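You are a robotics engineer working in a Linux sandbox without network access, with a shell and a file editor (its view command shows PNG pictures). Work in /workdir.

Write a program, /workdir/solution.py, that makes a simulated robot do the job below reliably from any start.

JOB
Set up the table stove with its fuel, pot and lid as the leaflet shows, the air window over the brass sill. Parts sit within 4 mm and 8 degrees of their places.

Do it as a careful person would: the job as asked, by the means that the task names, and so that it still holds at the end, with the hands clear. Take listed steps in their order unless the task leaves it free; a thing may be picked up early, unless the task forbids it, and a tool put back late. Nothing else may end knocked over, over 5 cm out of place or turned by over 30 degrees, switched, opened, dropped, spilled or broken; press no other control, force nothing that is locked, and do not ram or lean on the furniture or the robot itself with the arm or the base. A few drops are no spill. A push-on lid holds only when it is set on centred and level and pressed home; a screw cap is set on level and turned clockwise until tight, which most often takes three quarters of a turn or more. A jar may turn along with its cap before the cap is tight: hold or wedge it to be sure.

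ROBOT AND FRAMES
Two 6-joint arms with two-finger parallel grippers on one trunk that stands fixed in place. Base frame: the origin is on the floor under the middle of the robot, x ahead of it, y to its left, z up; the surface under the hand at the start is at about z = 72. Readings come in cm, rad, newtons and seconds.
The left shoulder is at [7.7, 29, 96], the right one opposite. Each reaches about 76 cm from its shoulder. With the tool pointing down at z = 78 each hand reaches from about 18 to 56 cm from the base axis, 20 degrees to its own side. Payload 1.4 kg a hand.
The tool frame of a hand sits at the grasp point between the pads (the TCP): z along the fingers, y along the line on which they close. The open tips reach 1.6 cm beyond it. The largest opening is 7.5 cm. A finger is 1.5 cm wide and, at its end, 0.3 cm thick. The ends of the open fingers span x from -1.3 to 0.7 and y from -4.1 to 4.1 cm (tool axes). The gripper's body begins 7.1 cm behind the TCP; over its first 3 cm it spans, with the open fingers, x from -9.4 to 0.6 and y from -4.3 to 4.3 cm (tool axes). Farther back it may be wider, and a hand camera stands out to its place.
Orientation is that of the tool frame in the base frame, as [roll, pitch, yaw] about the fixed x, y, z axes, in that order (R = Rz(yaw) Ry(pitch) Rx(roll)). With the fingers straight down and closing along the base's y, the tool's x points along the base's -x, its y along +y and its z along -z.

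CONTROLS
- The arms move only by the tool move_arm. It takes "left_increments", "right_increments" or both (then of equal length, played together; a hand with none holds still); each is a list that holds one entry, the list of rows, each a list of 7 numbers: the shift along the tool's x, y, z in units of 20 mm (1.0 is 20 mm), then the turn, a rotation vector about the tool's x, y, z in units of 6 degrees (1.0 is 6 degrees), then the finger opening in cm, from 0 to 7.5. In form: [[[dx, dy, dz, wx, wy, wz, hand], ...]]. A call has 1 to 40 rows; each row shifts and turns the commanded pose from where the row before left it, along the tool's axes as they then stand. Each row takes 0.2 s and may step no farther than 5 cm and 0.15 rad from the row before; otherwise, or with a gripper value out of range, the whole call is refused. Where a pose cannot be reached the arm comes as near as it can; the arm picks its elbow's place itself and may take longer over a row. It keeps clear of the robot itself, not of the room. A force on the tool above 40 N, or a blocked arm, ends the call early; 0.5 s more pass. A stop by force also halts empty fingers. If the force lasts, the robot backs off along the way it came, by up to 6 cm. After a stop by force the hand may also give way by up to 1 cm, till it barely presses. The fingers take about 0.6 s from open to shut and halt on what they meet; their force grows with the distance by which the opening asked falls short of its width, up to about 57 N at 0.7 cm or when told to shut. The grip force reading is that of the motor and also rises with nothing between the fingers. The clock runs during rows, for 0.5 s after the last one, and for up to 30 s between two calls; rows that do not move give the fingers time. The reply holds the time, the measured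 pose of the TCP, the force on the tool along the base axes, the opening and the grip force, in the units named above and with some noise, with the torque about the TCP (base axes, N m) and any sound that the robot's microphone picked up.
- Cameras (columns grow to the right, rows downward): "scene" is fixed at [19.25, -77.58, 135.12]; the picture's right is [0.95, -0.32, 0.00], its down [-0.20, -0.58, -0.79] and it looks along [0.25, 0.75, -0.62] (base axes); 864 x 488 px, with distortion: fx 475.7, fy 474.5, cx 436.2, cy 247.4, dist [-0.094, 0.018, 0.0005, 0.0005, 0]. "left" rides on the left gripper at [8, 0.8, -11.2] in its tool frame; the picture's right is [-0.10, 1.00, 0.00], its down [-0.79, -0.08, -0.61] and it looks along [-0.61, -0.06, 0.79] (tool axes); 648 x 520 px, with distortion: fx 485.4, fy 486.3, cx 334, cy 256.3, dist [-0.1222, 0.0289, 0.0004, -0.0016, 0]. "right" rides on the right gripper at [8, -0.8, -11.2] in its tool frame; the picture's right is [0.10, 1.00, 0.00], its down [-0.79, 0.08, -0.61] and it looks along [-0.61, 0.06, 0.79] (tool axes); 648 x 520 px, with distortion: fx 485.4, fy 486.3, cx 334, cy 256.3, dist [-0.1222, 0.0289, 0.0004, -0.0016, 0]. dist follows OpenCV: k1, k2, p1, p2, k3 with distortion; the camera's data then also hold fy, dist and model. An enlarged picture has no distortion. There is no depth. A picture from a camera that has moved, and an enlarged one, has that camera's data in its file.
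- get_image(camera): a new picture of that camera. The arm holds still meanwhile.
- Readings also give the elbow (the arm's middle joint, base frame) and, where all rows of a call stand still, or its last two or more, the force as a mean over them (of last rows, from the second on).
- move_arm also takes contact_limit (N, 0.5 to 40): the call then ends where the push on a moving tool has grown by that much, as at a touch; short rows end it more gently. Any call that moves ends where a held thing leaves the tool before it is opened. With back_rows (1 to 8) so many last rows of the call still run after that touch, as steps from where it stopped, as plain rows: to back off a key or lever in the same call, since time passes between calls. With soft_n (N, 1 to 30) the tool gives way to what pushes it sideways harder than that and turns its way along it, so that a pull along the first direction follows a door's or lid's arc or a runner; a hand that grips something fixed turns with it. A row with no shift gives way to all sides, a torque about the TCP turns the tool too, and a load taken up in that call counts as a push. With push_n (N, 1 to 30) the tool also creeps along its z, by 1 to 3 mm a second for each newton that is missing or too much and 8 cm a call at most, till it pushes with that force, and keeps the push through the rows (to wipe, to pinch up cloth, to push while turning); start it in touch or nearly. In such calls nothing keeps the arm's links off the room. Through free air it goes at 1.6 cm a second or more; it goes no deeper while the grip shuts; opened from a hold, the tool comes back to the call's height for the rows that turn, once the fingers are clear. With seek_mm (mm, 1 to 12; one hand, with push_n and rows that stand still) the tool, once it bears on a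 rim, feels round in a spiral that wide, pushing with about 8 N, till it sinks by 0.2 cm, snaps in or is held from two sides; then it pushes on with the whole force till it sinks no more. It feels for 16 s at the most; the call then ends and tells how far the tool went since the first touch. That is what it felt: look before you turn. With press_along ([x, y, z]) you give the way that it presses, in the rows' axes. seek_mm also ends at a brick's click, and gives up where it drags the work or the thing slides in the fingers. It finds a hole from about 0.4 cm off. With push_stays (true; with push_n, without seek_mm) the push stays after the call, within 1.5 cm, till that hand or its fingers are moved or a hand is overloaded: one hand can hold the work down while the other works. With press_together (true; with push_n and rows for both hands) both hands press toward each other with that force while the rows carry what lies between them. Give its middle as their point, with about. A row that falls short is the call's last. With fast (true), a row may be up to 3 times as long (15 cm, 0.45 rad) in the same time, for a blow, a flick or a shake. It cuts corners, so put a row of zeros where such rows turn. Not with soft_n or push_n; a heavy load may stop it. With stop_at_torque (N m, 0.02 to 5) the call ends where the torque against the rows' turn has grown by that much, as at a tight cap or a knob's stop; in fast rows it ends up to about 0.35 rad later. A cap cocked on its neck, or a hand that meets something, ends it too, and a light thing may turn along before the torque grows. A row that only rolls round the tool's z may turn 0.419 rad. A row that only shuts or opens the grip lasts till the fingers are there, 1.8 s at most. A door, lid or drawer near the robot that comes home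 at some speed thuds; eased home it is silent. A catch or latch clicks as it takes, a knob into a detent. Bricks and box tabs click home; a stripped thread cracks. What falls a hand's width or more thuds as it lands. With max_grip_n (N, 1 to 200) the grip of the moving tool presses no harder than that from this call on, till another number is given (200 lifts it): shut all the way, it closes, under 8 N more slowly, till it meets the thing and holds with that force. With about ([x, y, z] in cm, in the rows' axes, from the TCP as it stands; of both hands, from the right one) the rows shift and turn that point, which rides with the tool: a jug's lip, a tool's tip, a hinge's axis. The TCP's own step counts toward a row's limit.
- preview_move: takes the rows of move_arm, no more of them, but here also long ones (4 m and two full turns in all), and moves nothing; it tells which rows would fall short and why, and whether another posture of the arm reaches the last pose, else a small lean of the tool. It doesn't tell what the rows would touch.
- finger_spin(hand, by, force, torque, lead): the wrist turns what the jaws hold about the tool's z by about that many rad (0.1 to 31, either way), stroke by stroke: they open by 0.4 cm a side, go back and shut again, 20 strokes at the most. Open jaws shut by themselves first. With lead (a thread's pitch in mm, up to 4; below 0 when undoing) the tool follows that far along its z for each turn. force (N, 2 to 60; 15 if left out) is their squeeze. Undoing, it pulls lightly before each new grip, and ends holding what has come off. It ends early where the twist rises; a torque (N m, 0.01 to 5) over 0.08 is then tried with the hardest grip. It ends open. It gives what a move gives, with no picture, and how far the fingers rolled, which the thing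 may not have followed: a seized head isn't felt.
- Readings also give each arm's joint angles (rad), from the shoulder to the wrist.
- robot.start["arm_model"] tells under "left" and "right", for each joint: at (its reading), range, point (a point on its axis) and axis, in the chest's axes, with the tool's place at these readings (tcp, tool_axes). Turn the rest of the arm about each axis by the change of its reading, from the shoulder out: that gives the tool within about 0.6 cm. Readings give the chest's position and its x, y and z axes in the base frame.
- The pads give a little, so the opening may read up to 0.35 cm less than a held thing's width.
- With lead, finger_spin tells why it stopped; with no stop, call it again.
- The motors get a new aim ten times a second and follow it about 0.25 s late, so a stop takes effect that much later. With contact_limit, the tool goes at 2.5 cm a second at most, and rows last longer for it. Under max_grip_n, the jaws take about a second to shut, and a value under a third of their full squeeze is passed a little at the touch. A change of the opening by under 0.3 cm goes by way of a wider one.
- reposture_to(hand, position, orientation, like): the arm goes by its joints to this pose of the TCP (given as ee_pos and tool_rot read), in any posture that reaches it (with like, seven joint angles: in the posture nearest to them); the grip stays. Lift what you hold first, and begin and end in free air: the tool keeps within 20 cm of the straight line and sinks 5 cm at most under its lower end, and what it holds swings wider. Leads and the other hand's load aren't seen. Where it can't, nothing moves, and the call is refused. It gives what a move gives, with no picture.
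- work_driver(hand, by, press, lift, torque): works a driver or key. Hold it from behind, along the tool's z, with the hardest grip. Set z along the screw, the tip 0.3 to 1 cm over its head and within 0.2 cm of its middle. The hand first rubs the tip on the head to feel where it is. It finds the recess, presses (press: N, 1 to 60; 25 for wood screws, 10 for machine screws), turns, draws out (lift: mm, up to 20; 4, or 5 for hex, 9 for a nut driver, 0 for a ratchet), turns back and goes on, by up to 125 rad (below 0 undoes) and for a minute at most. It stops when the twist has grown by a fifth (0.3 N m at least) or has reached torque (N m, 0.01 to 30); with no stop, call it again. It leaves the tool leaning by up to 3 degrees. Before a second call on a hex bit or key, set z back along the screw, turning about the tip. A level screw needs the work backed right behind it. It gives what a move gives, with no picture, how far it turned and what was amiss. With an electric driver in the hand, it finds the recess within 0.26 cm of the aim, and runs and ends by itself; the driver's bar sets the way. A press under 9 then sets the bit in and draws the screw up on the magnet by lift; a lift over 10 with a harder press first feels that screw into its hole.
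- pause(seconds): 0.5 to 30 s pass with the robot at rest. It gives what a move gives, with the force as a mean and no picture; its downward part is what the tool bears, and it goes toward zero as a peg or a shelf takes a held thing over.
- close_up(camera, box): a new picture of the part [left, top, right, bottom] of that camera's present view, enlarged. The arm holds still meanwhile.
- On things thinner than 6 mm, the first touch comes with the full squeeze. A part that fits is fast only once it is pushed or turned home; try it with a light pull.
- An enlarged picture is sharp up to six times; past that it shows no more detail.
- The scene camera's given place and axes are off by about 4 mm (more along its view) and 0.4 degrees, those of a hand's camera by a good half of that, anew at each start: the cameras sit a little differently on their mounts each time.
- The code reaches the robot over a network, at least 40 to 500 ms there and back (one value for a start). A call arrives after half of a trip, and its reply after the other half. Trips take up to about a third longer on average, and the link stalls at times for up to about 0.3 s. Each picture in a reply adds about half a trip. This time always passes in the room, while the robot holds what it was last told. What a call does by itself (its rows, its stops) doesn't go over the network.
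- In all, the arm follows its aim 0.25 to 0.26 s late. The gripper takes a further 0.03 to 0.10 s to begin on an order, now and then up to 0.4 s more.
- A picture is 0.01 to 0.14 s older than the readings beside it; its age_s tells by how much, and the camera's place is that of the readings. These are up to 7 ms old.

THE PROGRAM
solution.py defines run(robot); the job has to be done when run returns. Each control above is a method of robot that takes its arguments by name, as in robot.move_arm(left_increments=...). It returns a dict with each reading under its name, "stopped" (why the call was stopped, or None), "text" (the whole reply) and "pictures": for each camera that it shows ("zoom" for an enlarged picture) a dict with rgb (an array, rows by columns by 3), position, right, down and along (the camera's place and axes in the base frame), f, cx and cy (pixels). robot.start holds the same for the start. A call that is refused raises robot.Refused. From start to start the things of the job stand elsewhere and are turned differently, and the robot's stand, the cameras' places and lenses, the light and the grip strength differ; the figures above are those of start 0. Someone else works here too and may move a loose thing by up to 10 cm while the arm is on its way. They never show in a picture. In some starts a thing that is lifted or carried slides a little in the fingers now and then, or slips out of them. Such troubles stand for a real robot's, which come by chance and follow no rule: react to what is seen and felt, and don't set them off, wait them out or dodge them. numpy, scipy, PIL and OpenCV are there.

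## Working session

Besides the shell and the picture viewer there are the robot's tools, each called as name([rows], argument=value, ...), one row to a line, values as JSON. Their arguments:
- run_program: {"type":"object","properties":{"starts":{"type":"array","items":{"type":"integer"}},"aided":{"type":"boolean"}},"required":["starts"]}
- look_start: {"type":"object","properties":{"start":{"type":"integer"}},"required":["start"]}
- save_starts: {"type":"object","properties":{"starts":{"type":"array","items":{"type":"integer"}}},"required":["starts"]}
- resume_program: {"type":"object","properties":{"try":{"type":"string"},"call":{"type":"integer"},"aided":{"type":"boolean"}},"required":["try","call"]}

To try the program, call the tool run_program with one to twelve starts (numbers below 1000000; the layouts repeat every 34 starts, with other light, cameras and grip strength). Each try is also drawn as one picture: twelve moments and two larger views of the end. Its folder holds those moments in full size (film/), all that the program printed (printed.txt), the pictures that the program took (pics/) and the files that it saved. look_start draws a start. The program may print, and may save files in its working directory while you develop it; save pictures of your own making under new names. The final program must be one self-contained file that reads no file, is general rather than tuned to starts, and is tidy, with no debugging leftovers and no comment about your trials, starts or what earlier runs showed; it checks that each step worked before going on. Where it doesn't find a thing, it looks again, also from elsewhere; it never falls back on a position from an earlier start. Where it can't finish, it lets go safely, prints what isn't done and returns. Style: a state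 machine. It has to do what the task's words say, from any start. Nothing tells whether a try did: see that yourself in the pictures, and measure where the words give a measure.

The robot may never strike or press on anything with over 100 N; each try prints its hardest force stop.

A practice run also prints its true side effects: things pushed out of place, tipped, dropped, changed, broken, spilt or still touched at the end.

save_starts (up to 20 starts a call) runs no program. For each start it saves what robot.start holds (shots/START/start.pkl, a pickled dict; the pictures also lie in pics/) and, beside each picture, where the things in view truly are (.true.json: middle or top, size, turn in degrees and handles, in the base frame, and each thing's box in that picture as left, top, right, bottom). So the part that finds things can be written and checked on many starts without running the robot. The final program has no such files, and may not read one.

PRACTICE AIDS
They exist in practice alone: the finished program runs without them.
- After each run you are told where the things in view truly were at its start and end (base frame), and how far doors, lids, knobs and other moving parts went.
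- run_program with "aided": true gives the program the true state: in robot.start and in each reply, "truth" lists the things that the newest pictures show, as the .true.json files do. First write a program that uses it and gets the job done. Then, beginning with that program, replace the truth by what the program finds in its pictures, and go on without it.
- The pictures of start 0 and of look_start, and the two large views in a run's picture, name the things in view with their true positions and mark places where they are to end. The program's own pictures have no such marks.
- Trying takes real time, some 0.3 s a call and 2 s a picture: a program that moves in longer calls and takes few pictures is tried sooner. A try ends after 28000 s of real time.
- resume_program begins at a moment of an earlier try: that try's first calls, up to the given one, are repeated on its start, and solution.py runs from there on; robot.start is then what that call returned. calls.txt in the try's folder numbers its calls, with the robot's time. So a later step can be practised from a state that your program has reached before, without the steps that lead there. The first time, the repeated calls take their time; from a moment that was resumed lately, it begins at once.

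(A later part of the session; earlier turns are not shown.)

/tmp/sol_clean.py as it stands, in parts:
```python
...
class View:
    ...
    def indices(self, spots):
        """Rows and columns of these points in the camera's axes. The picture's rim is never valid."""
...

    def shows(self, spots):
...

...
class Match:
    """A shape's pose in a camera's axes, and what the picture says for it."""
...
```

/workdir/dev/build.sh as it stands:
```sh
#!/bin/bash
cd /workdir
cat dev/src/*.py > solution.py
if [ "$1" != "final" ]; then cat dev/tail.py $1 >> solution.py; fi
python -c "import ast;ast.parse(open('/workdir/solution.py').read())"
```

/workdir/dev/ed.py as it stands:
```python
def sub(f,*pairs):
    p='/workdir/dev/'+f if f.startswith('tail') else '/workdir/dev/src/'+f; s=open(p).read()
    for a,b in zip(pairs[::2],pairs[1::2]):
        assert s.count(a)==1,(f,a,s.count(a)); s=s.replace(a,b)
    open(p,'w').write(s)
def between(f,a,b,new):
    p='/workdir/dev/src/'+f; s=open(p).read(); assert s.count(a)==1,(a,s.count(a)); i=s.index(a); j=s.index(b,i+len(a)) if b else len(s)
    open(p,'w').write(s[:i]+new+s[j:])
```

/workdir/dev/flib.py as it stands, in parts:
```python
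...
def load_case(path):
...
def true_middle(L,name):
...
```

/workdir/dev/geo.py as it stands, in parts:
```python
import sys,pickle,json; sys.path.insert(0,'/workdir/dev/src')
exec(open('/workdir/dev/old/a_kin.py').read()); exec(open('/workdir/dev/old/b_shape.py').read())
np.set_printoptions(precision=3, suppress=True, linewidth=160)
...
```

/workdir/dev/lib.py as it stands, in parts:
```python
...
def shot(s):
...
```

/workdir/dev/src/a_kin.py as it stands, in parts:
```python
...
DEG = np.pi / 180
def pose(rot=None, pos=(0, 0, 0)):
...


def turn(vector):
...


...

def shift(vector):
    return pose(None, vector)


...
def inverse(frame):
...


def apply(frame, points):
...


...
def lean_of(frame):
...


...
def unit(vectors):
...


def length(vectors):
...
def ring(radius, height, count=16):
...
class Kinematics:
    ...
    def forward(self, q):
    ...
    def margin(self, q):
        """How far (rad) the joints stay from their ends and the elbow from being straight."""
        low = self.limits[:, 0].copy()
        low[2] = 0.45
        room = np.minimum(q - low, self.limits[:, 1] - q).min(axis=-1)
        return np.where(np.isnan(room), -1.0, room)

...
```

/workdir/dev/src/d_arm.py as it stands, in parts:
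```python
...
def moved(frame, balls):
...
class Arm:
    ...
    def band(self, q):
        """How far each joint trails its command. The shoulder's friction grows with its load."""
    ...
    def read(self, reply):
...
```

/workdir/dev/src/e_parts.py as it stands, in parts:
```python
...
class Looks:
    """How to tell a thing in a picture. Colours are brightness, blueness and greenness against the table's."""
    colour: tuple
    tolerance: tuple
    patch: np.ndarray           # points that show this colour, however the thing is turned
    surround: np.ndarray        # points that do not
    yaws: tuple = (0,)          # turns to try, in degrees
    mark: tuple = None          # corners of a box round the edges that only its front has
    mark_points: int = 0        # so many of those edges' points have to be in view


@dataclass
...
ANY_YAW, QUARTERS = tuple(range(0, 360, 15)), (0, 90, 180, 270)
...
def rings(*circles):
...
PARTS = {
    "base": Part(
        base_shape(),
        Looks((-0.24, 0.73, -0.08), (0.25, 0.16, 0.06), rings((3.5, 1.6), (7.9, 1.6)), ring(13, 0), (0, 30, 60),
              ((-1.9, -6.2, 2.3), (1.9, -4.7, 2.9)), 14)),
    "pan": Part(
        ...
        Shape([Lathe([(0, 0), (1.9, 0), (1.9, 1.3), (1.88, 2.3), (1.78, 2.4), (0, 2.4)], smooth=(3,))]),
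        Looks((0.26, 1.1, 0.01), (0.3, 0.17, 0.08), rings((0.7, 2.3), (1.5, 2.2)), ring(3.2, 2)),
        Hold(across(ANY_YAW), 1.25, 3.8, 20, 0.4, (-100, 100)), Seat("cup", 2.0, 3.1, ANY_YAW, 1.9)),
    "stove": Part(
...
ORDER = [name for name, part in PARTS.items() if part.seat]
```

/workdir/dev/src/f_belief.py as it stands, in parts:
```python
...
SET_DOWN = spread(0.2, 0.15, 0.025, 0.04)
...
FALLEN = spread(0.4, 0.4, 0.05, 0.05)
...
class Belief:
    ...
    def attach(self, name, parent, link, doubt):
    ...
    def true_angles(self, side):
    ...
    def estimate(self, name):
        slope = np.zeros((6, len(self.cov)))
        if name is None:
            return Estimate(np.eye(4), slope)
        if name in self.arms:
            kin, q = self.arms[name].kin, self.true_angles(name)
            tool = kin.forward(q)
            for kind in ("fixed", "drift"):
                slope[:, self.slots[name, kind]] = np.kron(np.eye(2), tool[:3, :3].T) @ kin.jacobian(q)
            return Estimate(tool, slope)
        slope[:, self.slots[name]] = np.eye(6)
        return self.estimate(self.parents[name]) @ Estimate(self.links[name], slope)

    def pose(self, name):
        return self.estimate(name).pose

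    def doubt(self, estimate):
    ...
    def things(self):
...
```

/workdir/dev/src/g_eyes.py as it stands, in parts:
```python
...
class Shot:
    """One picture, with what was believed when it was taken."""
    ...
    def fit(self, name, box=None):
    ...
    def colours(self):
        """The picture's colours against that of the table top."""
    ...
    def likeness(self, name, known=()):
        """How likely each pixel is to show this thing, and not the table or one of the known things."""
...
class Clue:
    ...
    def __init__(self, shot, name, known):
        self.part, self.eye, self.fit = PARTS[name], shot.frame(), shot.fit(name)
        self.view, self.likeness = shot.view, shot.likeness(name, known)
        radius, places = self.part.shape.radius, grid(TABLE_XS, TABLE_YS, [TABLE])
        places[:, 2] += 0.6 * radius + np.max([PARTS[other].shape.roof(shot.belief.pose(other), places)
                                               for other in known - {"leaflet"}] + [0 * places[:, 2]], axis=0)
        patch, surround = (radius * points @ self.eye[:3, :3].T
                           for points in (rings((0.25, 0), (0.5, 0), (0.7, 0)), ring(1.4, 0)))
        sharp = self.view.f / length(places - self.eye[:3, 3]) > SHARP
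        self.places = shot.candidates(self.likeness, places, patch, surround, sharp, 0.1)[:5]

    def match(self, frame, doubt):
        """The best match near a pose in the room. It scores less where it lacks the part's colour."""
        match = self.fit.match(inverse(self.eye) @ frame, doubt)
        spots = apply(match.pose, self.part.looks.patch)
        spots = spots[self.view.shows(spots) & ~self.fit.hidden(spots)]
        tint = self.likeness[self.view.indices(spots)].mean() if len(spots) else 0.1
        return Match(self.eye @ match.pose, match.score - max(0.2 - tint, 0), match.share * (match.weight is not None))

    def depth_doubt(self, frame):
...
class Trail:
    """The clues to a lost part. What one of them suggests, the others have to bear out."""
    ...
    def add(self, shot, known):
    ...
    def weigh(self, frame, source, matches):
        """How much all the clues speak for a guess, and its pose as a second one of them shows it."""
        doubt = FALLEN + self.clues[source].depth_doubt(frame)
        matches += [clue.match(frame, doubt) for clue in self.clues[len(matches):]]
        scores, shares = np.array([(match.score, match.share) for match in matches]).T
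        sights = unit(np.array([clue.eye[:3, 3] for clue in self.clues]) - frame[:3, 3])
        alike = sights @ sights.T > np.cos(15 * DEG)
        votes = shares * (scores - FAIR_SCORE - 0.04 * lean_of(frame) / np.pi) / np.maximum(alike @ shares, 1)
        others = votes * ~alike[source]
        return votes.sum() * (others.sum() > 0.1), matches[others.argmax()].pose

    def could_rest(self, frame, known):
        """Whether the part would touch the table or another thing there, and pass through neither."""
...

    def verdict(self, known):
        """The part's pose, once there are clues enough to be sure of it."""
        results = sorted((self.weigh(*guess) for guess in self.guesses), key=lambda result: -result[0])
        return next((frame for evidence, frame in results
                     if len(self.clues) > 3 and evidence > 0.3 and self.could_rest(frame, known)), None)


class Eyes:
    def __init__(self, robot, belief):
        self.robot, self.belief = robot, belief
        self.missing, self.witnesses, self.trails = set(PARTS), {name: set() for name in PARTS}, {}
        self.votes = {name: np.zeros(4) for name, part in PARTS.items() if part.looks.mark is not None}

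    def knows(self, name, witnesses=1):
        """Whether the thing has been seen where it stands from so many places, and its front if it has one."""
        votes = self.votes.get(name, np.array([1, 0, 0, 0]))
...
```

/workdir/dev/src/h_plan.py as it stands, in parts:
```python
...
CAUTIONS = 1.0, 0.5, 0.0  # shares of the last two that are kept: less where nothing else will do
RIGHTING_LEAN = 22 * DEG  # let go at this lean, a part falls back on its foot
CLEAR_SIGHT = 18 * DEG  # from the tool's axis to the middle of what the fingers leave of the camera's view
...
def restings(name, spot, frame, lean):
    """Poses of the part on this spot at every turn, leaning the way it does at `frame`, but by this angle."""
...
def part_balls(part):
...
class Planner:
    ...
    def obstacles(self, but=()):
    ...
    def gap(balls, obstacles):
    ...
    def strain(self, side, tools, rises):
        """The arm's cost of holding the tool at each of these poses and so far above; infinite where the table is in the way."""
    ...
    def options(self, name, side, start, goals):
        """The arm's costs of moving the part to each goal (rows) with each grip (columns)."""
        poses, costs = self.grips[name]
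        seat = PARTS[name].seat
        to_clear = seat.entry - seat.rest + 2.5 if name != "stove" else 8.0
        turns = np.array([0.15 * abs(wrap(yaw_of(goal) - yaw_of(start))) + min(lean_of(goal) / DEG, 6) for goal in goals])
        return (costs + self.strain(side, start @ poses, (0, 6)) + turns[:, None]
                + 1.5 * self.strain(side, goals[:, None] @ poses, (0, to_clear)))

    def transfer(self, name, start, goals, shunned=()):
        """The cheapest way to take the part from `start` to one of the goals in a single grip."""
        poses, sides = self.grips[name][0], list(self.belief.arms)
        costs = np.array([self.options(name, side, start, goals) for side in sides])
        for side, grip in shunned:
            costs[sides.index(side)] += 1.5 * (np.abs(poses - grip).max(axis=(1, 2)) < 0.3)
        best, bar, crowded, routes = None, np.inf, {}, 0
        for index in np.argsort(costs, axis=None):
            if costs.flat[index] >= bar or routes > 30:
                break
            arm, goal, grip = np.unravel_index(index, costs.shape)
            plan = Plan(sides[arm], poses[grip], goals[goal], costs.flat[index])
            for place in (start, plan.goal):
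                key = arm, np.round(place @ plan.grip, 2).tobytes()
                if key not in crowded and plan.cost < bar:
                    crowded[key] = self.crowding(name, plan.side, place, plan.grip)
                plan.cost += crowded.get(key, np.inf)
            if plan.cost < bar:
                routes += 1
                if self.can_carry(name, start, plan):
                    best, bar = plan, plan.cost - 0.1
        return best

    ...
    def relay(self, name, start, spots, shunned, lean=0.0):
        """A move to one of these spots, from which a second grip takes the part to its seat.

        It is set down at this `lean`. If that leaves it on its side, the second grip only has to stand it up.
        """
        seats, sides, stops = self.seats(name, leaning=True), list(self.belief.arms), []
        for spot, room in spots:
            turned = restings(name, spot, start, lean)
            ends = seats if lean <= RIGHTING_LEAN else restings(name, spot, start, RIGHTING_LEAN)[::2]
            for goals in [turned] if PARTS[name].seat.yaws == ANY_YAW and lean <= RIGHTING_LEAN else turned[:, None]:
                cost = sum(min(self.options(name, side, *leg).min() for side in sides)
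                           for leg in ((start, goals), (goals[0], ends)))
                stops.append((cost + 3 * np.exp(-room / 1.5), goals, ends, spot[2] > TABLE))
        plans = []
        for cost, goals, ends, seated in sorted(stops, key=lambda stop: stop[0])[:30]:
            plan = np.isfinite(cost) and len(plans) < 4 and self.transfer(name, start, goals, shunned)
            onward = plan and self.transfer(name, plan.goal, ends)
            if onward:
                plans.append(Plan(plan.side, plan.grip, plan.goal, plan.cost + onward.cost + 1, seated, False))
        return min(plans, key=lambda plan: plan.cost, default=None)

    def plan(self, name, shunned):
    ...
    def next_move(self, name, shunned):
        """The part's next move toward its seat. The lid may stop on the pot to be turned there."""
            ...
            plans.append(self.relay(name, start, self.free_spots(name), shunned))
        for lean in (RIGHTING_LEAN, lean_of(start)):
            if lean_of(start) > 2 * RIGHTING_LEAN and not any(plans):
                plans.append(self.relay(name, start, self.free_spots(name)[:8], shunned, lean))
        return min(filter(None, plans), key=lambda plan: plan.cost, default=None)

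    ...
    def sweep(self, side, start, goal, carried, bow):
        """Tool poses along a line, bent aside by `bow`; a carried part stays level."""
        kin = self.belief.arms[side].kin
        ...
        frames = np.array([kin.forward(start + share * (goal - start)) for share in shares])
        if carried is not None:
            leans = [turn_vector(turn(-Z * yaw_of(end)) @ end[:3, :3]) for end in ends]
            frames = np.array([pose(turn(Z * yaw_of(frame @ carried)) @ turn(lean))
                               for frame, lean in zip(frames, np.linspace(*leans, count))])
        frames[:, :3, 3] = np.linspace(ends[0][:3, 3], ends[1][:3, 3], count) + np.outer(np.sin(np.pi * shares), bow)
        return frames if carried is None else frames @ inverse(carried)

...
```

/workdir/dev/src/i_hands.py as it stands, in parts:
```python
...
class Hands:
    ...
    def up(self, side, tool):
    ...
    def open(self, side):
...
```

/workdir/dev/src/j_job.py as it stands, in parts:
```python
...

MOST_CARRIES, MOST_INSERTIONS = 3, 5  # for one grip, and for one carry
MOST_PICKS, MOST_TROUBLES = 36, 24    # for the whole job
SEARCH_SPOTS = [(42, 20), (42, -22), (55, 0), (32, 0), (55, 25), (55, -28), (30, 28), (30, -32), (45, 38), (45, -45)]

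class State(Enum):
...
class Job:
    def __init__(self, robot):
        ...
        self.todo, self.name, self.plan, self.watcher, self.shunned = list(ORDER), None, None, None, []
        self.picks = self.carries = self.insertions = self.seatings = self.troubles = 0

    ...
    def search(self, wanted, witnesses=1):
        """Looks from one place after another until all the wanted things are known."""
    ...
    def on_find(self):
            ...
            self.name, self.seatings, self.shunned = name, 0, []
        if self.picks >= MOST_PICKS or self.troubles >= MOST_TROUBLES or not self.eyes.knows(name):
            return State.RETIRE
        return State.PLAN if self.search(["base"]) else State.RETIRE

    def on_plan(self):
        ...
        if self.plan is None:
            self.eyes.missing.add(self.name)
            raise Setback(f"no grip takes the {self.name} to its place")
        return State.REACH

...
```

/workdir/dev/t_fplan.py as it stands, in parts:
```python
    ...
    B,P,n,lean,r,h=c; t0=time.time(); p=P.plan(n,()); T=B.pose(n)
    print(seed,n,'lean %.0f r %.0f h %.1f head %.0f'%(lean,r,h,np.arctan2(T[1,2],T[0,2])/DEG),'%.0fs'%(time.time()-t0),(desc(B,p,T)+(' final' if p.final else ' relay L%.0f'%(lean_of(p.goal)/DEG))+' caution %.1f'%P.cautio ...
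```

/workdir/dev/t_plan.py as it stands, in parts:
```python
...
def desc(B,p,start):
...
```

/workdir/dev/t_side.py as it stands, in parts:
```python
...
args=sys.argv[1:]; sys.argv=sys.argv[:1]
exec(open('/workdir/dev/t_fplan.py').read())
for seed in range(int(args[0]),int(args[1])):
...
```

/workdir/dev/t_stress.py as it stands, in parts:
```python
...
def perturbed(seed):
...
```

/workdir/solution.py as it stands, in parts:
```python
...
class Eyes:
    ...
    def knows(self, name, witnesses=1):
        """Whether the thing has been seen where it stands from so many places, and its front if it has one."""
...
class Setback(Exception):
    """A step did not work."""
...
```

```bash
cd /workdir; export OMP_NUM_THREADS=1 OPENBLAS_NUM_THREADS=1; cat dev/t_slips.py; python dev/summ.py 018 017 | grep -E "^01|!!" | cut -c1-330
```

```text
import sys,pickle,glob,numpy as np
NAMES={'slate stove base':'base','round ash pan':'pan','brass fire cup':'cup','blue fuel tablet':'tablet','clay stove':'stove','iron cross trivet':'trivet','black stew pot':'pot','wooden pot lid':'lid','leaflet':'leaflet'}
for f in sorted(sum((glob.glob(f'/workdir/runs/{a}*/record.pkl') for a in sys.argv[1:]),[])):
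    log=pickle.load(open(f,'rb')); tr={}; pend=None
    for i,(a,k,r) in enumerate(log):
        if not isinstance(r,dict): continue
        new={NAMES[t['name']]:t for t in (r.get('truth') or []) if t['name'] in NAMES}
        if r.get('stopped') and 'left the tool' in r['stopped']:
            s='left' if 'left_increments' in k else 'right'; p=np.array(r[s+'_ee_pos']); n=min(tr,key=lambda n:np.linalg.norm(np.array(tr[n]['centre'])-p)+10*(n in('base','leaflet')))
            pend=(i,n,p,tr[n]['centre'])
        elif pend and pend[1] in new and r['pictures']:
            t=new[pend[1]]; print(f.split('/')[-2],pend,'->',t['centre'],t['tilt']); pend=None
        tr.update(new)
017_start10 su
017_start11 su
017_start12 su
017_start13 su
  lid@253 t625: fi pl !!Setback no grip takes the lid to its place!! RECOVER fi pl !!Setback no grip takes the lid to its place!! RECOVER fi pl !!Setback no grip takes the lid to its place!! RECOVER fi pl !!Setback no grip takes the lid to its place!! RECOVER fi pl !!Setback no grip takes the lid to its place!! RECOVER fi pl !!S
017_start14 su
017_start15 su
017_start16 su
017_start17 su
017_start18 su
  pan@16 t40: fi pl[l 0.34  t15] re gr1 li !!Interrupted stopped in row 9 (left hand): the held thing left the tool; the commanded!! RECOVER fi pl[l 0.32  t15] re gr1 li ca al5 lo(0.06 0.03) rel ch(0.05 -0.04)
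  cup@60 t134: fi pl[l 2.16  t20] re gr1 li ca !!Interrupted stopped in row 11 (left hand): the held thing left the tool; the commande!! RECOVER fi pl[l 1.90  t15] re gr1 li ca al2 lo(0.04 0.03) rel ch(0.02 0.03)
017_start2 su
  stove@164 t394: fi pl[l 0.93 RELAY t20] re gr1 li ca al2 lo(0.06 0.07) rel ch(0.06 0.07) fi pl[r 0.49  t20] re gr1 li !!Interrupted stopped in row 8 (right hand): the held thing left the tool; the commande!! RECOVER fi pl[r 0.49  t20] re gr1 li !!Setback the stove did not come along!! RECOVER ca al9 lo(1.48 3.09) al9 lo !!Setb
017_start3 su
017_start6 su
018_start13 wa su fi
018_start19 wa su fi
018_start2 wa su fi
  pan@16 t44: pl[r 0.32  t15] re gr1 li ca !!Interrupted stopped in row 10 (right hand): the held thing left the tool; the command!! RECOVER fi pl[r 0.21  t15] re gr1 li ca al3 lo(0.01 -0.06) rel ch(0.01 -0.06) fi
  cup@66 t162: pl[r 2.46  t20] re gr1 li !!Setback the cup did not come along!! RECOVER ca al3 lo(0.02 0.66) rel ch(0.02 0.66) fi pl[r 2.31  t20] re gr1 li ca !!Interrupted stopped in row 13 (right hand): the held thing left the tool; the command!! RECOVER fi pl[r 0.17  t20] re gr1 li !!Interrupted stopped in row 8 (right hand):
  stove@193 t451: pl[l 1.93 RELAY t20] re gr1 li ca al3 lo(0.08 0.56) rel ch(0.08 0.56) fi pl[r 0.48  t20] re gr1 li ca !!Interrupted stopped in row 11 (right hand): the held thing left the tool; the command!! RECOVER fi pl[r 0.43  t20] re gr1 li ca al2 lo(0.05 0.04) rel ch(0.05 0.04) fi
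018_start36 wa su fi
018_start38 wa su fi
018_start4 wa su fi
  stove@111 t248: pl[l 1.05  t35] re gr1 li ca !!Interrupted stopped in row 9 (left hand): the held thing left the tool; the commanded!! RECOVER fi pl[l 1.06  t35] re fi pl[l 1.04  t35] re gr1 li ca al3 lo(0.13 0.52) al4 lo(0.21 0.57) al3 lo(0.04 0.07) rel ch(0.04 0.07) fi
018_start47 wa su fi
018_start52 wa su fi
```

```bash
cd /workdir; export OMP_NUM_THREADS=1 OPENBLAS_NUM_THREADS=1; cat dev/t_f3.py dev/flib.py dev/t_collect.py; ls dev/fallen
```

```text
exec(open('/workdir/dev/flib.py').read())
for f in sorted(sum((glob.glob('/workdir/dev/fallen/*%s*.pkl'%a) for a in sys.argv[2:] or ['']),[]))[int(sys.argv[1])::2]:
    d=load_case(f); n=d['name']; tr=Trail(None,n); print(os.path.basename(f),'true tilt',d['looks'][0]['truth'][n]['tilt'])
    for L in d['looks'][:8]:
        s=Shot(L['B'],L['camera'],L['picture']); tm=true_middle(L,n); known=set(L['B'].things())-{n}-L['missing']; t0=time.time()
        tr.belief=L["B"]; tr.add(s,known); rs=sorted((tr.weigh(*g) for g in tr.guesses),key=lambda r:-r[0]); out=[]
        for e,T in rs:
            if len(out)<4 and e>0 and tr.could_rest(T,known) and all(T[:3,2]@U[:3,2]<.97 or length(T[:3,3]-U[:3,3])>1.5 for _,U in out): out.append((e,T))
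        print('  ',L['call'],L['camera'],'%.0fs'%(time.time()-t0),len(tr.guesses),' | '.join('%.2f e%.1f t%.0f'%(e,length(apply(T,PARTS[n].shape.middle)-tm),lean_of(T)/DEG) for e,T in out),flush=True)
exec(open('/workdir/dev/lib.py').read())
sys.path.insert(0,'/workdir/dev')
from replay import overlay,tile,rgb_of
import copy
class Fake:
    def __init__(s,st): s.start=st
def load_case(path):
    d=pickle.load(open(path,'rb'))
    for L in d['looks']:
        R=Fake(d['start']); arms={k:Arm(R,k) for k in('left','right')}; B=Belief(arms,d['start']['pictures'])
        for k in('links','parents','errors','anchors','cov'): setattr(B,k,L[k])
        for s,a in arms.items(): a.__dict__.update(L['arms'][s])
        L['B']=B; L['picture']['rgb']=cv2.imdecode(L['picture']['rgb'],-1)
    return d
def true_middle(L,name):
    return np.array(L['truth'][name]['centre'])-L['truth']['base']['centre']+apply(L['B'].pose('base'),Z*2.35)
def crop(im,at,half,scale):
    x,y=(at*scale).astype(int); h=int(half*scale); im=np.pad(im,((h,h),(h,h),(0,0))); x,y=np.clip([x,y],0,[im.shape[1]-2*h-1,im.shape[0]-2*h-1])
    return cv2.resize(im[y:y+2*h,x:x+2*h],(320,320),interpolation=cv2.INTER_AREA)
"""t_collect.py RUN FIRST LAST NAME: stores the looks between these calls, with the belief at each"""
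import sys,pickle,copy; sys.path.insert(0,'/workdir/dev')
from replay import *
run,first,last,name=sys.argv[1],int(sys.argv[2]),int(sys.argv[3]),sys.argv[4]; looks=[]
def hook(G,job,rec,camera,picture):
    B=job.belief; call=len(rec.log)-1
    if call>first:
        looks.append(copy.deepcopy(dict(call=call,camera=camera,picture={**picture,'rgb':cv2.imencode('.png',picture['rgb'])[1]},links=B.links,parents=B.parents,errors=B.errors,anchors=B.anchors,cov=B.cov,
          arms={s:{k:v for k,v in a.__dict__.items() if k not in('robot','kin')} for s,a in job.arms.items()},truth=rec.truth,missing=job.eyes.missing)))
G,job,rec=replay(run,last,hook)
pickle.dump(dict(start=rec.start,table=job.planner.table,name=name,looks=looks),open(f'/workdir/dev/fallen/{run}_{name}_{first}.pkl','wb'))
019_start0_tablet_103.pkl
019_start3_cup_70.pkl
019_start5_pot_204.pkl
019_start6_pan_28.pkl
```

```bash
cd /workdir; export OMP_NUM_THREADS=1 OPENBLAS_NUM_THREADS=1; grep -n "LANDED" -A9 runs/020_start6/log.txt | grep -E "LANDED|look|PLAN" | cut -c1-70 | sed -n 7,14p
(timeout 560 python dev/t_collect.py 020_start0 98 117 tablet >/dev/null &) ; timeout 560 python dev/t_collect.py 020_start3 192 209 stove > /dev/null; ls dev/fallen
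python - <<'E'
exec(open('/workdir/dev/ed.py').read())
sub('a_kin.py','low[2] = 0.45','low[2] = 0.52','''def shift(vector):''','''def turn_between(first, second):
    """The least turn from one direction to another."""
    axis = np.cross(first, second)
    return turn(unit(axis) * np.arctan2(length(axis), first @ second))


def shift(vector):''')
between('h_plan.py','''        if carried is not None:
            leans =''','''        frames[:, :3, 3] = np.linspace''','''        if carried is not None:
            frames = np.array([pose(turn_between(rot @ up, Z) @ rot) for rot, up in
                               zip((frames @ carried)[:, :3, :3], np.linspace(ends[0][2, :3], ends[1][2, :3], count))])
''')
sub('h_plan.py','a carried part stays level."""','a carried part leans no more than at the ends."""',
'''        for lean in (RIGHTING_LEAN, lean_of(start)):
            if lean_of(start) > 2 * RIGHTING_LEAN and not any(plans):
''','''        for lean in (max(lean_of(start) - TIPPING, np.pi / 2 - TIPPING), lean_of(start)):
            if lean_of(start) > np.pi / 4 and not any(plans):
''',
'RIGHTING_LEAN = 22 * DEG  # let go at this lean, a part falls back on its foot','TIPPING = 68 * DEG      # tipped this far and let go, a part falls on its next face',
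'''        It is set down at this `lean`. If that leaves it on its side, the second grip only has to stand it up.
        """
        seats, sides, stops = self.seats(name, leaning=True), list(self.belief.arms), []
        for spot, room in spots:
            turned = restings(name, spot, start, lean)
            ends = seats if lean <= RIGHTING_LEAN else restings(name, spot, start, RIGHTING_LEAN)[::2]
            for goals in [turned] if PARTS[name].seat.yaws == ANY_YAW and lean <= RIGHTING_LEAN else turned[:, None]:
''','''        It is set down at this `lean`. If that leaves it on its side, the second grip only has to stand it up.
        """
        seats, sides, stops, lying = self.seats(name, leaning=True), list(self.belief.arms), [], lean > np.pi / 4
        for spot, room in spots:
            turned = restings(name, spot, start, lean)
            ends = restings(name, spot, start, max(lean, np.pi / 2) - TIPPING)[::2] if lying else seats
            for goals in [turned] if PARTS[name].seat.yaws == ANY_YAW and not lying else turned[:, None]:
''')
sub('e_parts.py','1.25, 3.8, 20, 0.4, (-100, 100)','1.25, 3.8, 20, 0.4, (-180, 175)',
'''    mark_points: int = 0        # so many of those edges' points have to be in view
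''','''    mark_points: int = 0        # so many of those edges' points have to be in view
    bands: tuple = ()           # rings round its side, of which the first is the bluer
''','rings((0.7, 2.3), (1.5, 2.2)), ring(3.2, 2)),','''rings((0.7, 2.3), (1.5, 2.2)), ring(3.2, 2),
              bands=(ring(1.92, 1.85, 32), ring(1.92, 0.55, 32))),''')
sub('g_eyes.py','''        self.view, self.likeness = shot.view, shot.likeness(name, known)
''','''        self.view, self.likeness, self.blueness = shot.view, shot.likeness(name, known), shot.colours[..., 1]
''','''    def match(self, frame, doubt):
        """The best match near a pose in the room. It scores less where it lacks the part's colour."""
        match = self.fit.match(inverse(self.eye) @ frame, doubt)
        spots = apply(match.pose, self.part.looks.patch)
        spots = spots[self.view.shows(spots) & ~self.fit.hidden(spots)]
        tint = self.likeness[self.view.indices(spots)].mean() if len(spots) else 0.1
        return Match(self.eye @ match.pose, match.score - max(0.2 - tint, 0), match.share * (match.weight is not None))
''','''    def mean(self, layer, relative, points):
        """The mean of a layer of the picture at those of these points that are in view."""
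        spots = apply(relative, points)
        spots = spots[self.view.shows(spots) & ~self.fit.hidden(spots)]
        return layer[self.view.indices(spots)].mean() if len(spots) else 0.1

    def match(self, frame, doubt):
        """The best match near a pose in the room. It scores less where it lacks the part's colours."""
        match, looks = self.fit.match(inverse(self.eye) @ frame, doubt), self.part.looks
        score = match.score - max(0.2 - self.mean(self.likeness, match.pose, looks.patch), 0)
        if looks.bands:
            facing = (unit(inverse(match.pose)[:3, 3]) * [1, 1, 0]) @ unit(looks.bands[0] * [1, 1, 0]).T > 0.25
            upper, lower = (self.mean(self.blueness, match.pose, band[facing]) for band in looks.bands)
            score -= np.clip(lower - upper, 0, 0.2)
        return Match(self.eye @ match.pose, score, match.share * (match.weight is not None))
''')
between('g_eyes.py','''    def verdict(self, known):''','''class Eyes''','''    def twins(self, frame):
        """The poses in which the part looks much as it does in this one."""
        part = PARTS[self.name]
        return [frame @ shift(part.shape.middle) @ pose(turn(X * flip * DEG) @ turn(Z * yaw * DEG)) @ shift(-part.shape.middle)
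                for flip in (0, 180) for yaw in (QUARTERS if part.looks.mark else (0,))]

    def verdict(self, known):
        """The part's pose, once there are clues enough to be sure of it."""
        results = sorted((self.weigh(*guess) for guess in self.guesses), key=lambda result: -result[0])
        for evidence, frame, source in results if len(self.clues) > 3 else []:
            if evidence > 0.3 and self.could_rest(frame, known):
                return max((self.weigh(twin, source, []) for twin in self.twins(frame)), key=lambda result: result[0])[1]
        return None


''')
sub('g_eyes.py','''matches[others.argmax()].pose
''','''matches[others.argmax()].pose, others.argmax()
''','"""How much all the clues speak for a guess, and its pose as a second one of them shows it."""','"""How much all the clues speak for a guess; its pose as a second one of them shows it, and that one\'s number."""')
E
dev/build.sh; cat > dev/t_f5.py <<'E'
exec(open('/workdir/dev/flib.py').read())
for f in sorted(sum((glob.glob('/workdir/dev/fallen/*%s*.pkl'%a) for a in sys.argv[1:]),[])):
    d=load_case(f); n=d['name']; tr=Trail(None,n); print(os.path.basename(f),'true tilt',d['looks'][0]['truth'][n]['tilt'])
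    for L in d['looks'][:6]:
        s=Shot(L['B'],L['camera'],L['picture']); tm=true_middle(L,n); known=set(L['B'].things())-{n}-L['missing']; t0=time.time()
        tr.belief=L["B"]; tr.add(s,known); T=tr.verdict(known)
        if T is None: print('  ',L['call'],'none'); continue
        src=len(tr.clues)-1
        print('  ',L['call'],L['camera'],'%.0fs'%(time.time()-t0),'err %.1f tilt %.0f'%(length(apply(T,PARTS[n].shape.middle)-tm),lean_of(T)/DEG),'z',T[:3,2].round(1),'-y',-T[:3,1].round(1),np.round([tr.weigh(t,src,[])[0] for t in tr.twins(T)],2),flush=True)
E
(timeout 400 python dev/t_f5.py tablet > /tmp/a.txt 2>&1 &); timeout 400 python dev/t_f5.py stove cup; cat /tmp/a.txt
```

```text
87:  !! LANDED [('cup', [42.6, 5.3, 75.9], 67)]
92-   look 91 left f485 ba0.63/0.9 st0.65/0.3 po0.52/0.6 li0.58/0.5 pa
93-   look 95 right f485 ba0.64/0.8 st0.65/1.0 tr0.65/0.7 pa0.56/0.5 m
94-   look 96 scene f615 ba0.53/0.9 st0.54/1.0 po0.58/1.0 li0.56/0.7 t
95-   look 99 left f485 ba0.58/0.9 po0.59/0.6 li0.58/1.0 tr0.65/1.0 pa
96-PLAN ['cup'] call 99 t=308 real=419
342:  !! LANDED [('lid', [43.4, 1.7, 88.8], 0)]
347-   look 332 left f485 po0.56/0.3 le0.59/0.4 missing ['lid'] 
019_start0_tablet_103.pkl
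019_start3_cup_70.pkl
019_start5_pot_204.pkl
019_start6_pan_28.pkl
020_start0_tablet_98.pkl
020_start3_stove_192.pkl
019_start3_cup_70.pkl true tilt 9
   72 none
   75 none
   76 none
   79 right 13s err 0.4 tilt 9 z [-0.1 -0.1  1. ] -y [-0.  -1.  -0.1] [ 0.68 -0.  ]
   82 left 12s err 0.5 tilt 10 z [-0.1 -0.1  1. ] -y [-0.  -1.  -0.1] [ 0.71 -0.  ]
   85 right 12s err 1.4 tilt 8 z [-0.1 -0.1  1. ] -y [-0.  -1.  -0.1] [ 0.71 -0.  ]
020_start3_stove_192.pkl true tilt 90
   195 none
   199 none
   200 none
   203 left 45s err 0.3 tilt 90 z [-0.3  1.  -0. ] -y [-1.  -0.3  0. ] [0.63 0.44 0.53 0.52 0.46 0.36 0.43 0.44]
   205 left 39s err 0.3 tilt 90 z [-0.3  1.  -0. ] -y [-1.  -0.3  0. ] [0.78 0.55 0.68 0.7  0.56 0.43 0.53 0.51]
   207 left 46s err 0.3 tilt 90 z [-0.3  1.  -0. ] -y [-1.  -0.3  0. ] [1.1  0.78 1.   0.98 0.8  0.56 0.66 0.76]
019_start0_tablet_103.pkl true tilt 90
   105 none
   108 none
   109 none
   112 left 4s err 0.1 tilt 89 z [-0.1  1.   0. ] -y [ 0. -0.  1.] [ 0.81 -0.  ]
   115 right 8s err 0.2 tilt 89 z [-0.1  1.   0. ] -y [ 0. -0.  1.] [ 1.1 -0. ]
   118 left 3s err 0.2 tilt 89 z [-0.1  1.   0. ] -y [ 0. -0.  1.] [ 1.09 -0.  ]
020_start0_tablet_98.pkl true tilt 180
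   101 none
   105 none
   106 none
   109 left 3s err 0.6 tilt 179 z [ 0.  0. -1.] -y [0. 1. 0.] [0.93 0.39]
   113 right 10s err 0.2 tilt 179 z [ 0.  0. -1.] -y [0. 1. 0.] [1.25 0.45]
   115 right 9s err 0.9 tilt 179 z [ 0.  0. -1.] -y [0. 1. 0.] [1.23 0.37]
```

```bash
cd /workdir; export OMP_NUM_THREADS=1 OPENBLAS_NUM_THREADS=1; cat > dev/t_over.py <<'E'
import sys
args=sys.argv[1:]; sys.argv=sys.argv[:1]
exec(open('/workdir/dev/t_fplan.py').read())
n,L=args[2],float(args[3])
for seed in range(int(args[0]),int(args[1])):
    B,P,rng=perturbed(seed%20); rng=np.random.default_rng(seed)
    for m in ORDER[:ORDER.index(n)]:
        sup=PARTS[m].seat.support; B.attach(m,sup,inverse(B.pose(sup))@P.seats(m)[0],SET_DOWN)
    sh=PARTS[n].shape; p0=B.pose(n)[:3,3]; base=B.pose('base')[:3,3]
    for _ in range(100):
        a=rng.integers(4)*np.pi/2 if n=='stove' else rng.uniform(0,6.3); p=p0+(base-p0)*rng.uniform(0,.6)+np.r_[rng.normal(size=2)*2,0]
        T=pose(turn(Z*rng.uniform(0,6.3))@turn(np.array([np.cos(a),np.sin(a),0])*L*DEG),p); T[2,3]+=72-apply(T,sh.points)[:,2].min()
        if P.gap(moved(T,part_balls(PARTS[n])),P.obstacles({n}))>.7: break
    B.attach(n,None,T,FALLEN); out='%d %s at %s head %.0f:'%(seed,n,T[:2,3].round(),np.arctan2(T[1,2],T[0,2])/DEG)
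    for step in range(4):
        t0=time.time(); T=B.pose(n); p=P.plan(n,())
        out+=' | %.0fs '%(time.time()-t0)+((desc(B,p,T)+(' final' if p.final else ' relay L%.0f'%(lean_of(p.goal)/DEG))) if p else 'NONE')
        if not p or p.final: break
        l=lean_of(p.goal); G=p.goal; end=0 if l<np.pi/4 else np.pi/2 if l<2.3 else np.pi
        G=pose(turn(unit(np.cross(Z,G[:3,2]))*(end-l))@G[:3,:3],G[:3,3]); G[2,3]+=72-apply(G,sh.points)[:,2].min(); B.attach(n,None,G,FALLEN)
    print(out,flush=True)
E
(timeout 570 python dev/t_over.py 0 10 tablet 179 > /tmp/a.txt 2>&1 &); timeout 570 python dev/t_over.py 0 14 stove 90; cat /tmp/a.txt
```

```text
0 stove at [58. 14.] head 114: | 1s l t-58 c4.6 relay L0 | 0s r t40 c0.9 final
1 stove at [55. 12.] head 56: | 1s l t118 c6.0 relay L0 | 0s l t40 c1.3 final
2 stove at [45. 10.] head 37: | 9s NONE
3 stove at [41. 16.] head -146: | 2s l t-50 c3.7 relay L0 | 0s l t25 c0.5 final
4 stove at [49. 10.] head 135: | 2s r t-18 c3.0 final
5 stove at [42. 21.] head 48: | 10s NONE
6 stove at [46. 21.] head 109: | 0s l t-55 c1.5 final
7 stove at [56. 10.] head 71: | 1s l t108 c4.8 relay L0 | 0s l t45 c1.6 final
8 stove at [54. 17.] head 39: | 10s NONE
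9 stove at [47. 12.] head -102: | 1s r t83 c5.9 relay L0 | 0s r t30 c1.1 final
10 stove at [53.  7.] head 5: | 9s NONE
11 stove at [48. 11.] head -37: | 12s NONE
12 stove at [41. 15.] head -36: | 1s r t50 c4.2 relay L0 | 0s l t25 c0.8 final
13 stove at [ 56. -11.] head 149: | 2s r t-53 c3.1 final
0 tablet at [47. 24.] head 73: | 17s l t-34 c23.1 relay L111 | 0s l t-30 c2.4 final
```

```bash
cd /workdir; export OMP_NUM_THREADS=1 OPENBLAS_NUM_THREADS=1; sleep 5; cat /tmp/a.txt; pkill -f t_over; cat > /tmp/prof.py <<'E'
import cProfile,pstats,signal,sys
def h(*a): raise KeyboardInterrupt
signal.signal(signal.SIGALRM,h); signal.alarm(100)
sys.argv=['x','1','3','tablet','179']; pr=cProfile.Profile(); pr.enable()
try: exec(open('/workdir/dev/t_over.py').read())
except KeyboardInterrupt: pass
pr.disable(); pstats.Stats(pr).sort_stats('cumtime').print_stats(16)
E
python /tmp/prof.py | cut -c1-150
```

```text
0 tablet at [47. 24.] head 73: | 17s l t-34 c23.1 relay L111 | 0s l t-30 c2.4 final
         82601811 function calls (74353764 primitive calls) in 99.906 seconds

   Ordered by: cumulative time
   List reduced from 2335 to 16 due to restriction <16>

   ncalls  tottime  percall  cumtime  percall filename:lineno(function)
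    404/1    0.007    0.000  100.000  100.000 {built-in method builtins.exec}
        1    0.000    0.000   99.338   99.338 /workdir/dev/src/h_plan.py:203(plan)
        2    0.000    0.000   99.338   49.669 /workdir/dev/src/h_plan.py:210(next_move)
        6    0.010    0.002   98.600   16.433 /workdir/dev/src/h_plan.py:182(relay)
113684/88148    0.097    0.000   64.428    0.001 {built-in method builtins.min}
     3542    1.838    0.001   53.693    0.015 /workdir/dev/src/h_plan.py:127(options)
      826    0.004    0.000   52.528    0.064 {built-in method builtins.sum}
     2478    0.005    0.000   52.524    0.021 /workdir/dev/src/h_plan.py:192(<genexpr>)
     7084    8.510    0.001   51.589    0.007 /workdir/dev/src/h_plan.py:120(strain)
      119    0.175    0.001   46.241    0.389 /workdir/dev/src/h_plan.py:136(transfer)
     9651    0.444    0.000   44.732    0.005 /workdir/dev/src/h_plan.py:99(crowding)
    23822   18.470    0.001   21.947    0.001 /workdir/dev/src/a_kin.py:145(solve)
   183458    0.082    0.000   21.139    0.000 /workdir/dev/src/f_belief.py:117(pose)
424858/183458    0.843    0.000   21.056    0.000 /workdir/dev/src/f_belief.py:104(estimate)
    19308    0.062    0.000   20.241    0.001 /workdir/dev/src/h_plan.py:77(obstacles)
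    19309    0.077    0.000   20.175    0.001 /workdir/dev/src/f_belief.py:152(things)
```

```bash
cd /workdir; export OMP_NUM_THREADS=1 OPENBLAS_NUM_THREADS=1; python - <<'E'
exec(open('/workdir/dev/ed.py').read())
between('h_plan.py','''        return (costs + self.strain(side, start @ poses''','''    def transfer''','''        costs = costs + self.strain(side, start @ poses, (0, 6)) + turns[:, None]
        usable = np.isfinite(costs[0])
        costs[:, usable] += 1.5 * self.strain(side, goals[:, None] @ poses[usable], (0, to_clear))
        return costs

''')
sub('f_belief.py','''        return self.estimate(name).pose
''','''        if name in self.arms:
            return self.arms[name].kin.forward(self.true_angles(name))
        return np.eye(4) if name is None else self.pose(self.parents[name]) @ self.links[name]
''')
E
dev/build.sh; (timeout 400 python dev/t_over.py 0 7 tablet 179 > /tmp/a.txt 2>&1 &); timeout 400 python dev/t_over.py 7 14 tablet 179; cat /tmp/a.txt
```

```text
7 tablet at [45.  6.] head -116: | 4s l t-39 c24.9 relay L111 | 0s r t-30 c2.5 final
8 tablet at [49. 11.] head -18: | 8s l t-15 c27.5 relay L179 | 14s l t-40 c27.7 relay L90 | 0s l t-35 c2.1 final
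9 tablet at [30. 19.] head 123: | 6s l t-29 c23.5 relay L111 | 0s l t-35 c2.0 final
10 tablet at [45. 18.] head 80: | 4s l t-34 c22.6 relay L111 | 0s l t-30 c2.3 final
11 tablet at [37. 17.] head 10: | 12s l t-15 c29.0 relay L179 | 14s l t-40 c29.0 relay L90 | 5s r t10 c19.3 relay L90 | 0s l t-35 c2.0 final
12 tablet at [36.  8.] head 127: | 9s r t-34 c26.8 relay L111 | 2s l t40 c4.6 final
13 tablet at [47. -4.] head -110: | 4s r t-24 c24.0 relay L111 | 1s l t-25 c4.6 final
0 tablet at [47. 24.] head 73: | 4s l t-34 c23.1 relay L111 | 0s l t-30 c2.4 final
1 tablet at [55. 15.] head 73: | 45s NONE
2 tablet at [36. 10.] head -139: | 11s l t-34 c24.1 relay L111 | 4s r t45 c3.7 final
```

```bash
cd /workdir; cat /tmp/a.txt; pkill -f t_over; python - <<'E'
exec(open('/workdir/dev/ed.py').read())
sub('j_job.py','''MOST_CARRIES, MOST_INSERTIONS = 3, 5  # for one grip, and for one carry
MOST_PICKS, MOST_TROUBLES = 36, 24    # for the whole job
''','''MOST_CARRIES, MOST_INSERTIONS = 3, 5                    # for one grip, and for one carry
MOST_PICKS, MOST_TROUBLES, MOST_DEAD_ENDS = 36, 24, 4   # for the whole job
''','self.seatings = self.troubles = 0','self.seatings = self.troubles = self.dead_ends = 0',
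'''        if self.picks >= MOST_PICKS or self.troubles >= MOST_TROUBLES or not self.eyes.knows(name):
            return State.RETIRE
        return State.PLAN if self.search(["base"]) else State.RETIRE
''','''        if self.picks >= MOST_PICKS or self.troubles >= MOST_TROUBLES or self.dead_ends >= MOST_DEAD_ENDS:
            return State.RETIRE
        return State.PLAN if self.eyes.knows(name) and self.search(["base"]) else State.RETIRE
''','''            self.eyes.missing.add(self.name)
            raise Setback(f"no grip''','''            self.dead_ends += 1
            self.eyes.missing.add(self.name)
            raise Setback(f"no grip''')
E
dev/build.sh dev/tail_drop.py; echo "DROP_SEED,DROP_P,DROP_PARTS=0,0.5,ORDER; MOST_PICKS,MOST_TROUBLES,MOST_DEAD_ENDS=18,9,2" >> solution.py
```

```text
0 tablet at [47. 24.] head 73: | 4s l t-34 c23.1 relay L111 | 0s l t-30 c2.4 final
1 tablet at [55. 15.] head 73: | 45s NONE
2 tablet at [36. 10.] head -139: | 11s l t-34 c24.1 relay L111 | 4s r t45 c3.7 final
3 tablet at [26. 18.] head -25: | 19s l t-25 c28.9 relay L179 | 20s NONE
```

run_program(starts=[0,3,9,14], aided=true)

```text
start 0: the program ran to its end; ended at 706 s after 235 calls; force stops 0; side effects: none; picture: runs/021_start0/film.png
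truly, at the start (base frame, cm): slate stove base middle [54.2, -3.2, 74.3], turned -78.0 degrees; round ash pan middle [33.0, 7.0, 72.9], turned -9.0 degrees; brass fire cup middle [43.1, 22.3, 73.5], turned -6.0 degrees; blue fuel tablet middle [44.1, 28.9, 73.2], turned -167.0 degrees; clay stove middle [57.2, 17.1, 76.1], turned -167.0 degrees; iron cross trivet middle [34.4, -11.0, 72.8], turned -52.0 degrees; black stew pot middle [55.4, -22.6, 74.9], turned -88.0 degrees; wooden pot lid middle [37.0, -33.4, 73.9], turned 121.0 degrees
truly, at the end (base frame, cm): slate stove base middle [54.2, -3.2, 74.3], turned -78.0 degrees; round ash pan middle [54.3, -3.2, 74.5], turned -12.0 degrees; brass fire cup middle [54.3, -3.3, 76.9], turned 20.0 degrees; blue fuel tablet middle [55.6, 8.5, 73.9], turned 8.0 degrees; clay stove middle [57.4, 17.2, 76.1], turned -167.0 degrees; iron cross trivet middle [34.4, -11.0, 72.8], turned -52.0 degrees; black stew pot middle [55.4, -22.6, 74.9], turned -88.0 degrees; wooden pot lid middle [37.0, -33.4, 73.9], turned 121.0 degrees
Trouble in CARRY: injected drop
Not done: tablet, stove, trivet, pot, lid

start 3: the program ran to its end; ended at 898 s after 227 calls; force stops 0; side effects: none; picture: runs/021_start3/film.png
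truly, at the start (base frame, cm): slate stove base middle [42.0, -6.0, 74.3], turned -90.0 degrees; round ash pan middle [23.2, 8.1, 72.9], turned 49.0 degrees; brass fire cup middle [51.0, 10.2, 73.5], turned 119.0 degrees; blue fuel tablet middle [22.7, 23.0, 73.2], turned 161.0 degrees; clay stove middle [39.4, 20.8, 76.1], turned -97.0 degrees; iron cross trivet middle [24.7, -10.7, 72.8], turned 177.0 degrees; black stew pot middle [47.0, -25.0, 74.9], turned 76.0 degrees; wooden pot lid middle [26.1, -31.9, 73.9], turned -17.0 degrees; leaflet middle [70.7, -7.5, 85.3], turned -98.0 degrees
truly, at the end (base frame, cm): slate stove base middle [42.0, -6.0, 74.3], turned -90.0 degrees; round ash pan middle [42.0, -6.0, 74.5], turned -144.0 degrees; brass fire cup middle [41.9, -6.0, 76.9], turned 101.0 degrees; blue fuel tablet middle [41.9, -6.0, 78.6], turned 162.0 degrees; clay stove middle [41.3, 9.0, 78.0], turned -74.0 degrees; iron cross trivet middle [24.7, -10.7, 72.8], turned 177.0 degrees; black stew pot middle [47.0, -25.0, 74.9], turned 76.0 degrees; wooden pot lid middle [26.1, -31.9, 73.9], turned -17.0 degrees
Trouble in CARRY: injected drop
Trouble in CARRY: injected drop
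Trouble in CARRY: injected drop
Trouble in PLAN: no grip takes the stove to its place
Trouble in PLAN: no grip takes the stove to its place
Not done: stove, trivet, pot, lid

start 9: the program ran to its end; ended at 1287 s after 441 calls; force stops 0; side effects: none; picture: runs/021_start9/film.png
truly, at the start (base frame, cm): slate stove base middle [50.4, -9.0, 74.3], turned -3.0 degrees; round ash pan middle [35.3, 8.0, 72.9], turned -110.0 degrees; brass fire cup middle [24.2, 2.2, 73.5], turned 58.0 degrees; blue fuel tablet middle [29.2, 23.7, 73.2], turned 130.0 degrees; clay stove middle [49.7, 14.3, 76.1], turned 170.0 degrees; iron cross trivet middle [30.6, -12.6, 72.8], turned -17.0 degrees; black stew pot middle [53.1, -28.5, 74.9], turned -85.0 degrees; wooden pot lid middle [35.0, -33.4, 73.9], turned -108.0 degrees
truly, at the end (base frame, cm): slate stove base middle [50.4, -9.0, 74.3], turned -3.0 degrees; round ash pan middle [50.4, -9.0, 74.5], turned -113.0 degrees; brass fire cup middle [50.4, -9.0, 76.9], turned 7.0 degrees; blue fuel tablet middle [50.5, -8.9, 78.6], turned 108.0 degrees; clay stove middle [50.3, -8.9, 77.7], turned -3.0 degrees; iron cross trivet middle [50.4, -8.9, 81.8], turned -93.0 degrees; black stew pot middle [50.3, -8.9, 84.8], turned -90.0 degrees; wooden pot lid middle [50.2, -8.9, 88.8], turned 177.0 degrees
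Trouble in CARRY: injected drop
Trouble in CARRY: injected drop
Trouble in CARRY: injected drop
Trouble in CARRY: injected drop
The stove is set up.

start 14: the program ran to its end; ended at 264 s after 48 calls; force stops 0; side effects: none; picture: runs/021_start14/film.png
truly, at the start (base frame, cm): slate stove base middle [46.4, -9.3, 74.3], turned -97.0 degrees; round ash pan middle [31.7, 16.4, 72.9], turned -100.0 degrees; brass fire cup middle [39.0, 29.5, 73.5], turned 10.0 degrees; blue fuel tablet middle [31.2, 29.0, 73.2], turned -115.0 degrees; clay stove middle [48.9, 14.7, 76.1], turned -130.0 degrees; iron cross trivet middle [28.6, -3.1, 72.8], turned 90.0 degrees; black stew pot middle [52.9, -28.3, 74.9], turned -88.0 degrees; wooden pot lid middle [30.6, -32.1, 73.9], turned 42.0 degrees
truly, at the end (base frame, cm): slate stove base middle [46.4, -9.3, 74.3], turned -97.0 degrees; round ash pan middle [36.2, 8.1, 72.9], turned -103.0 degrees; brass fire cup middle [39.0, 29.5, 73.5], turned 10.0 degrees; blue fuel tablet middle [31.2, 29.0, 73.2], turned -115.0 degrees; clay stove middle [48.9, 14.7, 76.1], turned -130.0 degrees; iron cross trivet middle [28.6, -3.1, 72.8], turned 90.0 degrees; black stew pot middle [52.9, -28.3, 74.9], turned -88.0 degrees; wooden pot lid middle [30.6, -32.1, 73.9], turned 42.0 degrees
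Trouble in PLAN: no grip takes the pan to its place
Trouble in PLAN: no grip takes the pan to its place
Not done: pan, cup, tablet, stove, trivet, pot, lid
```

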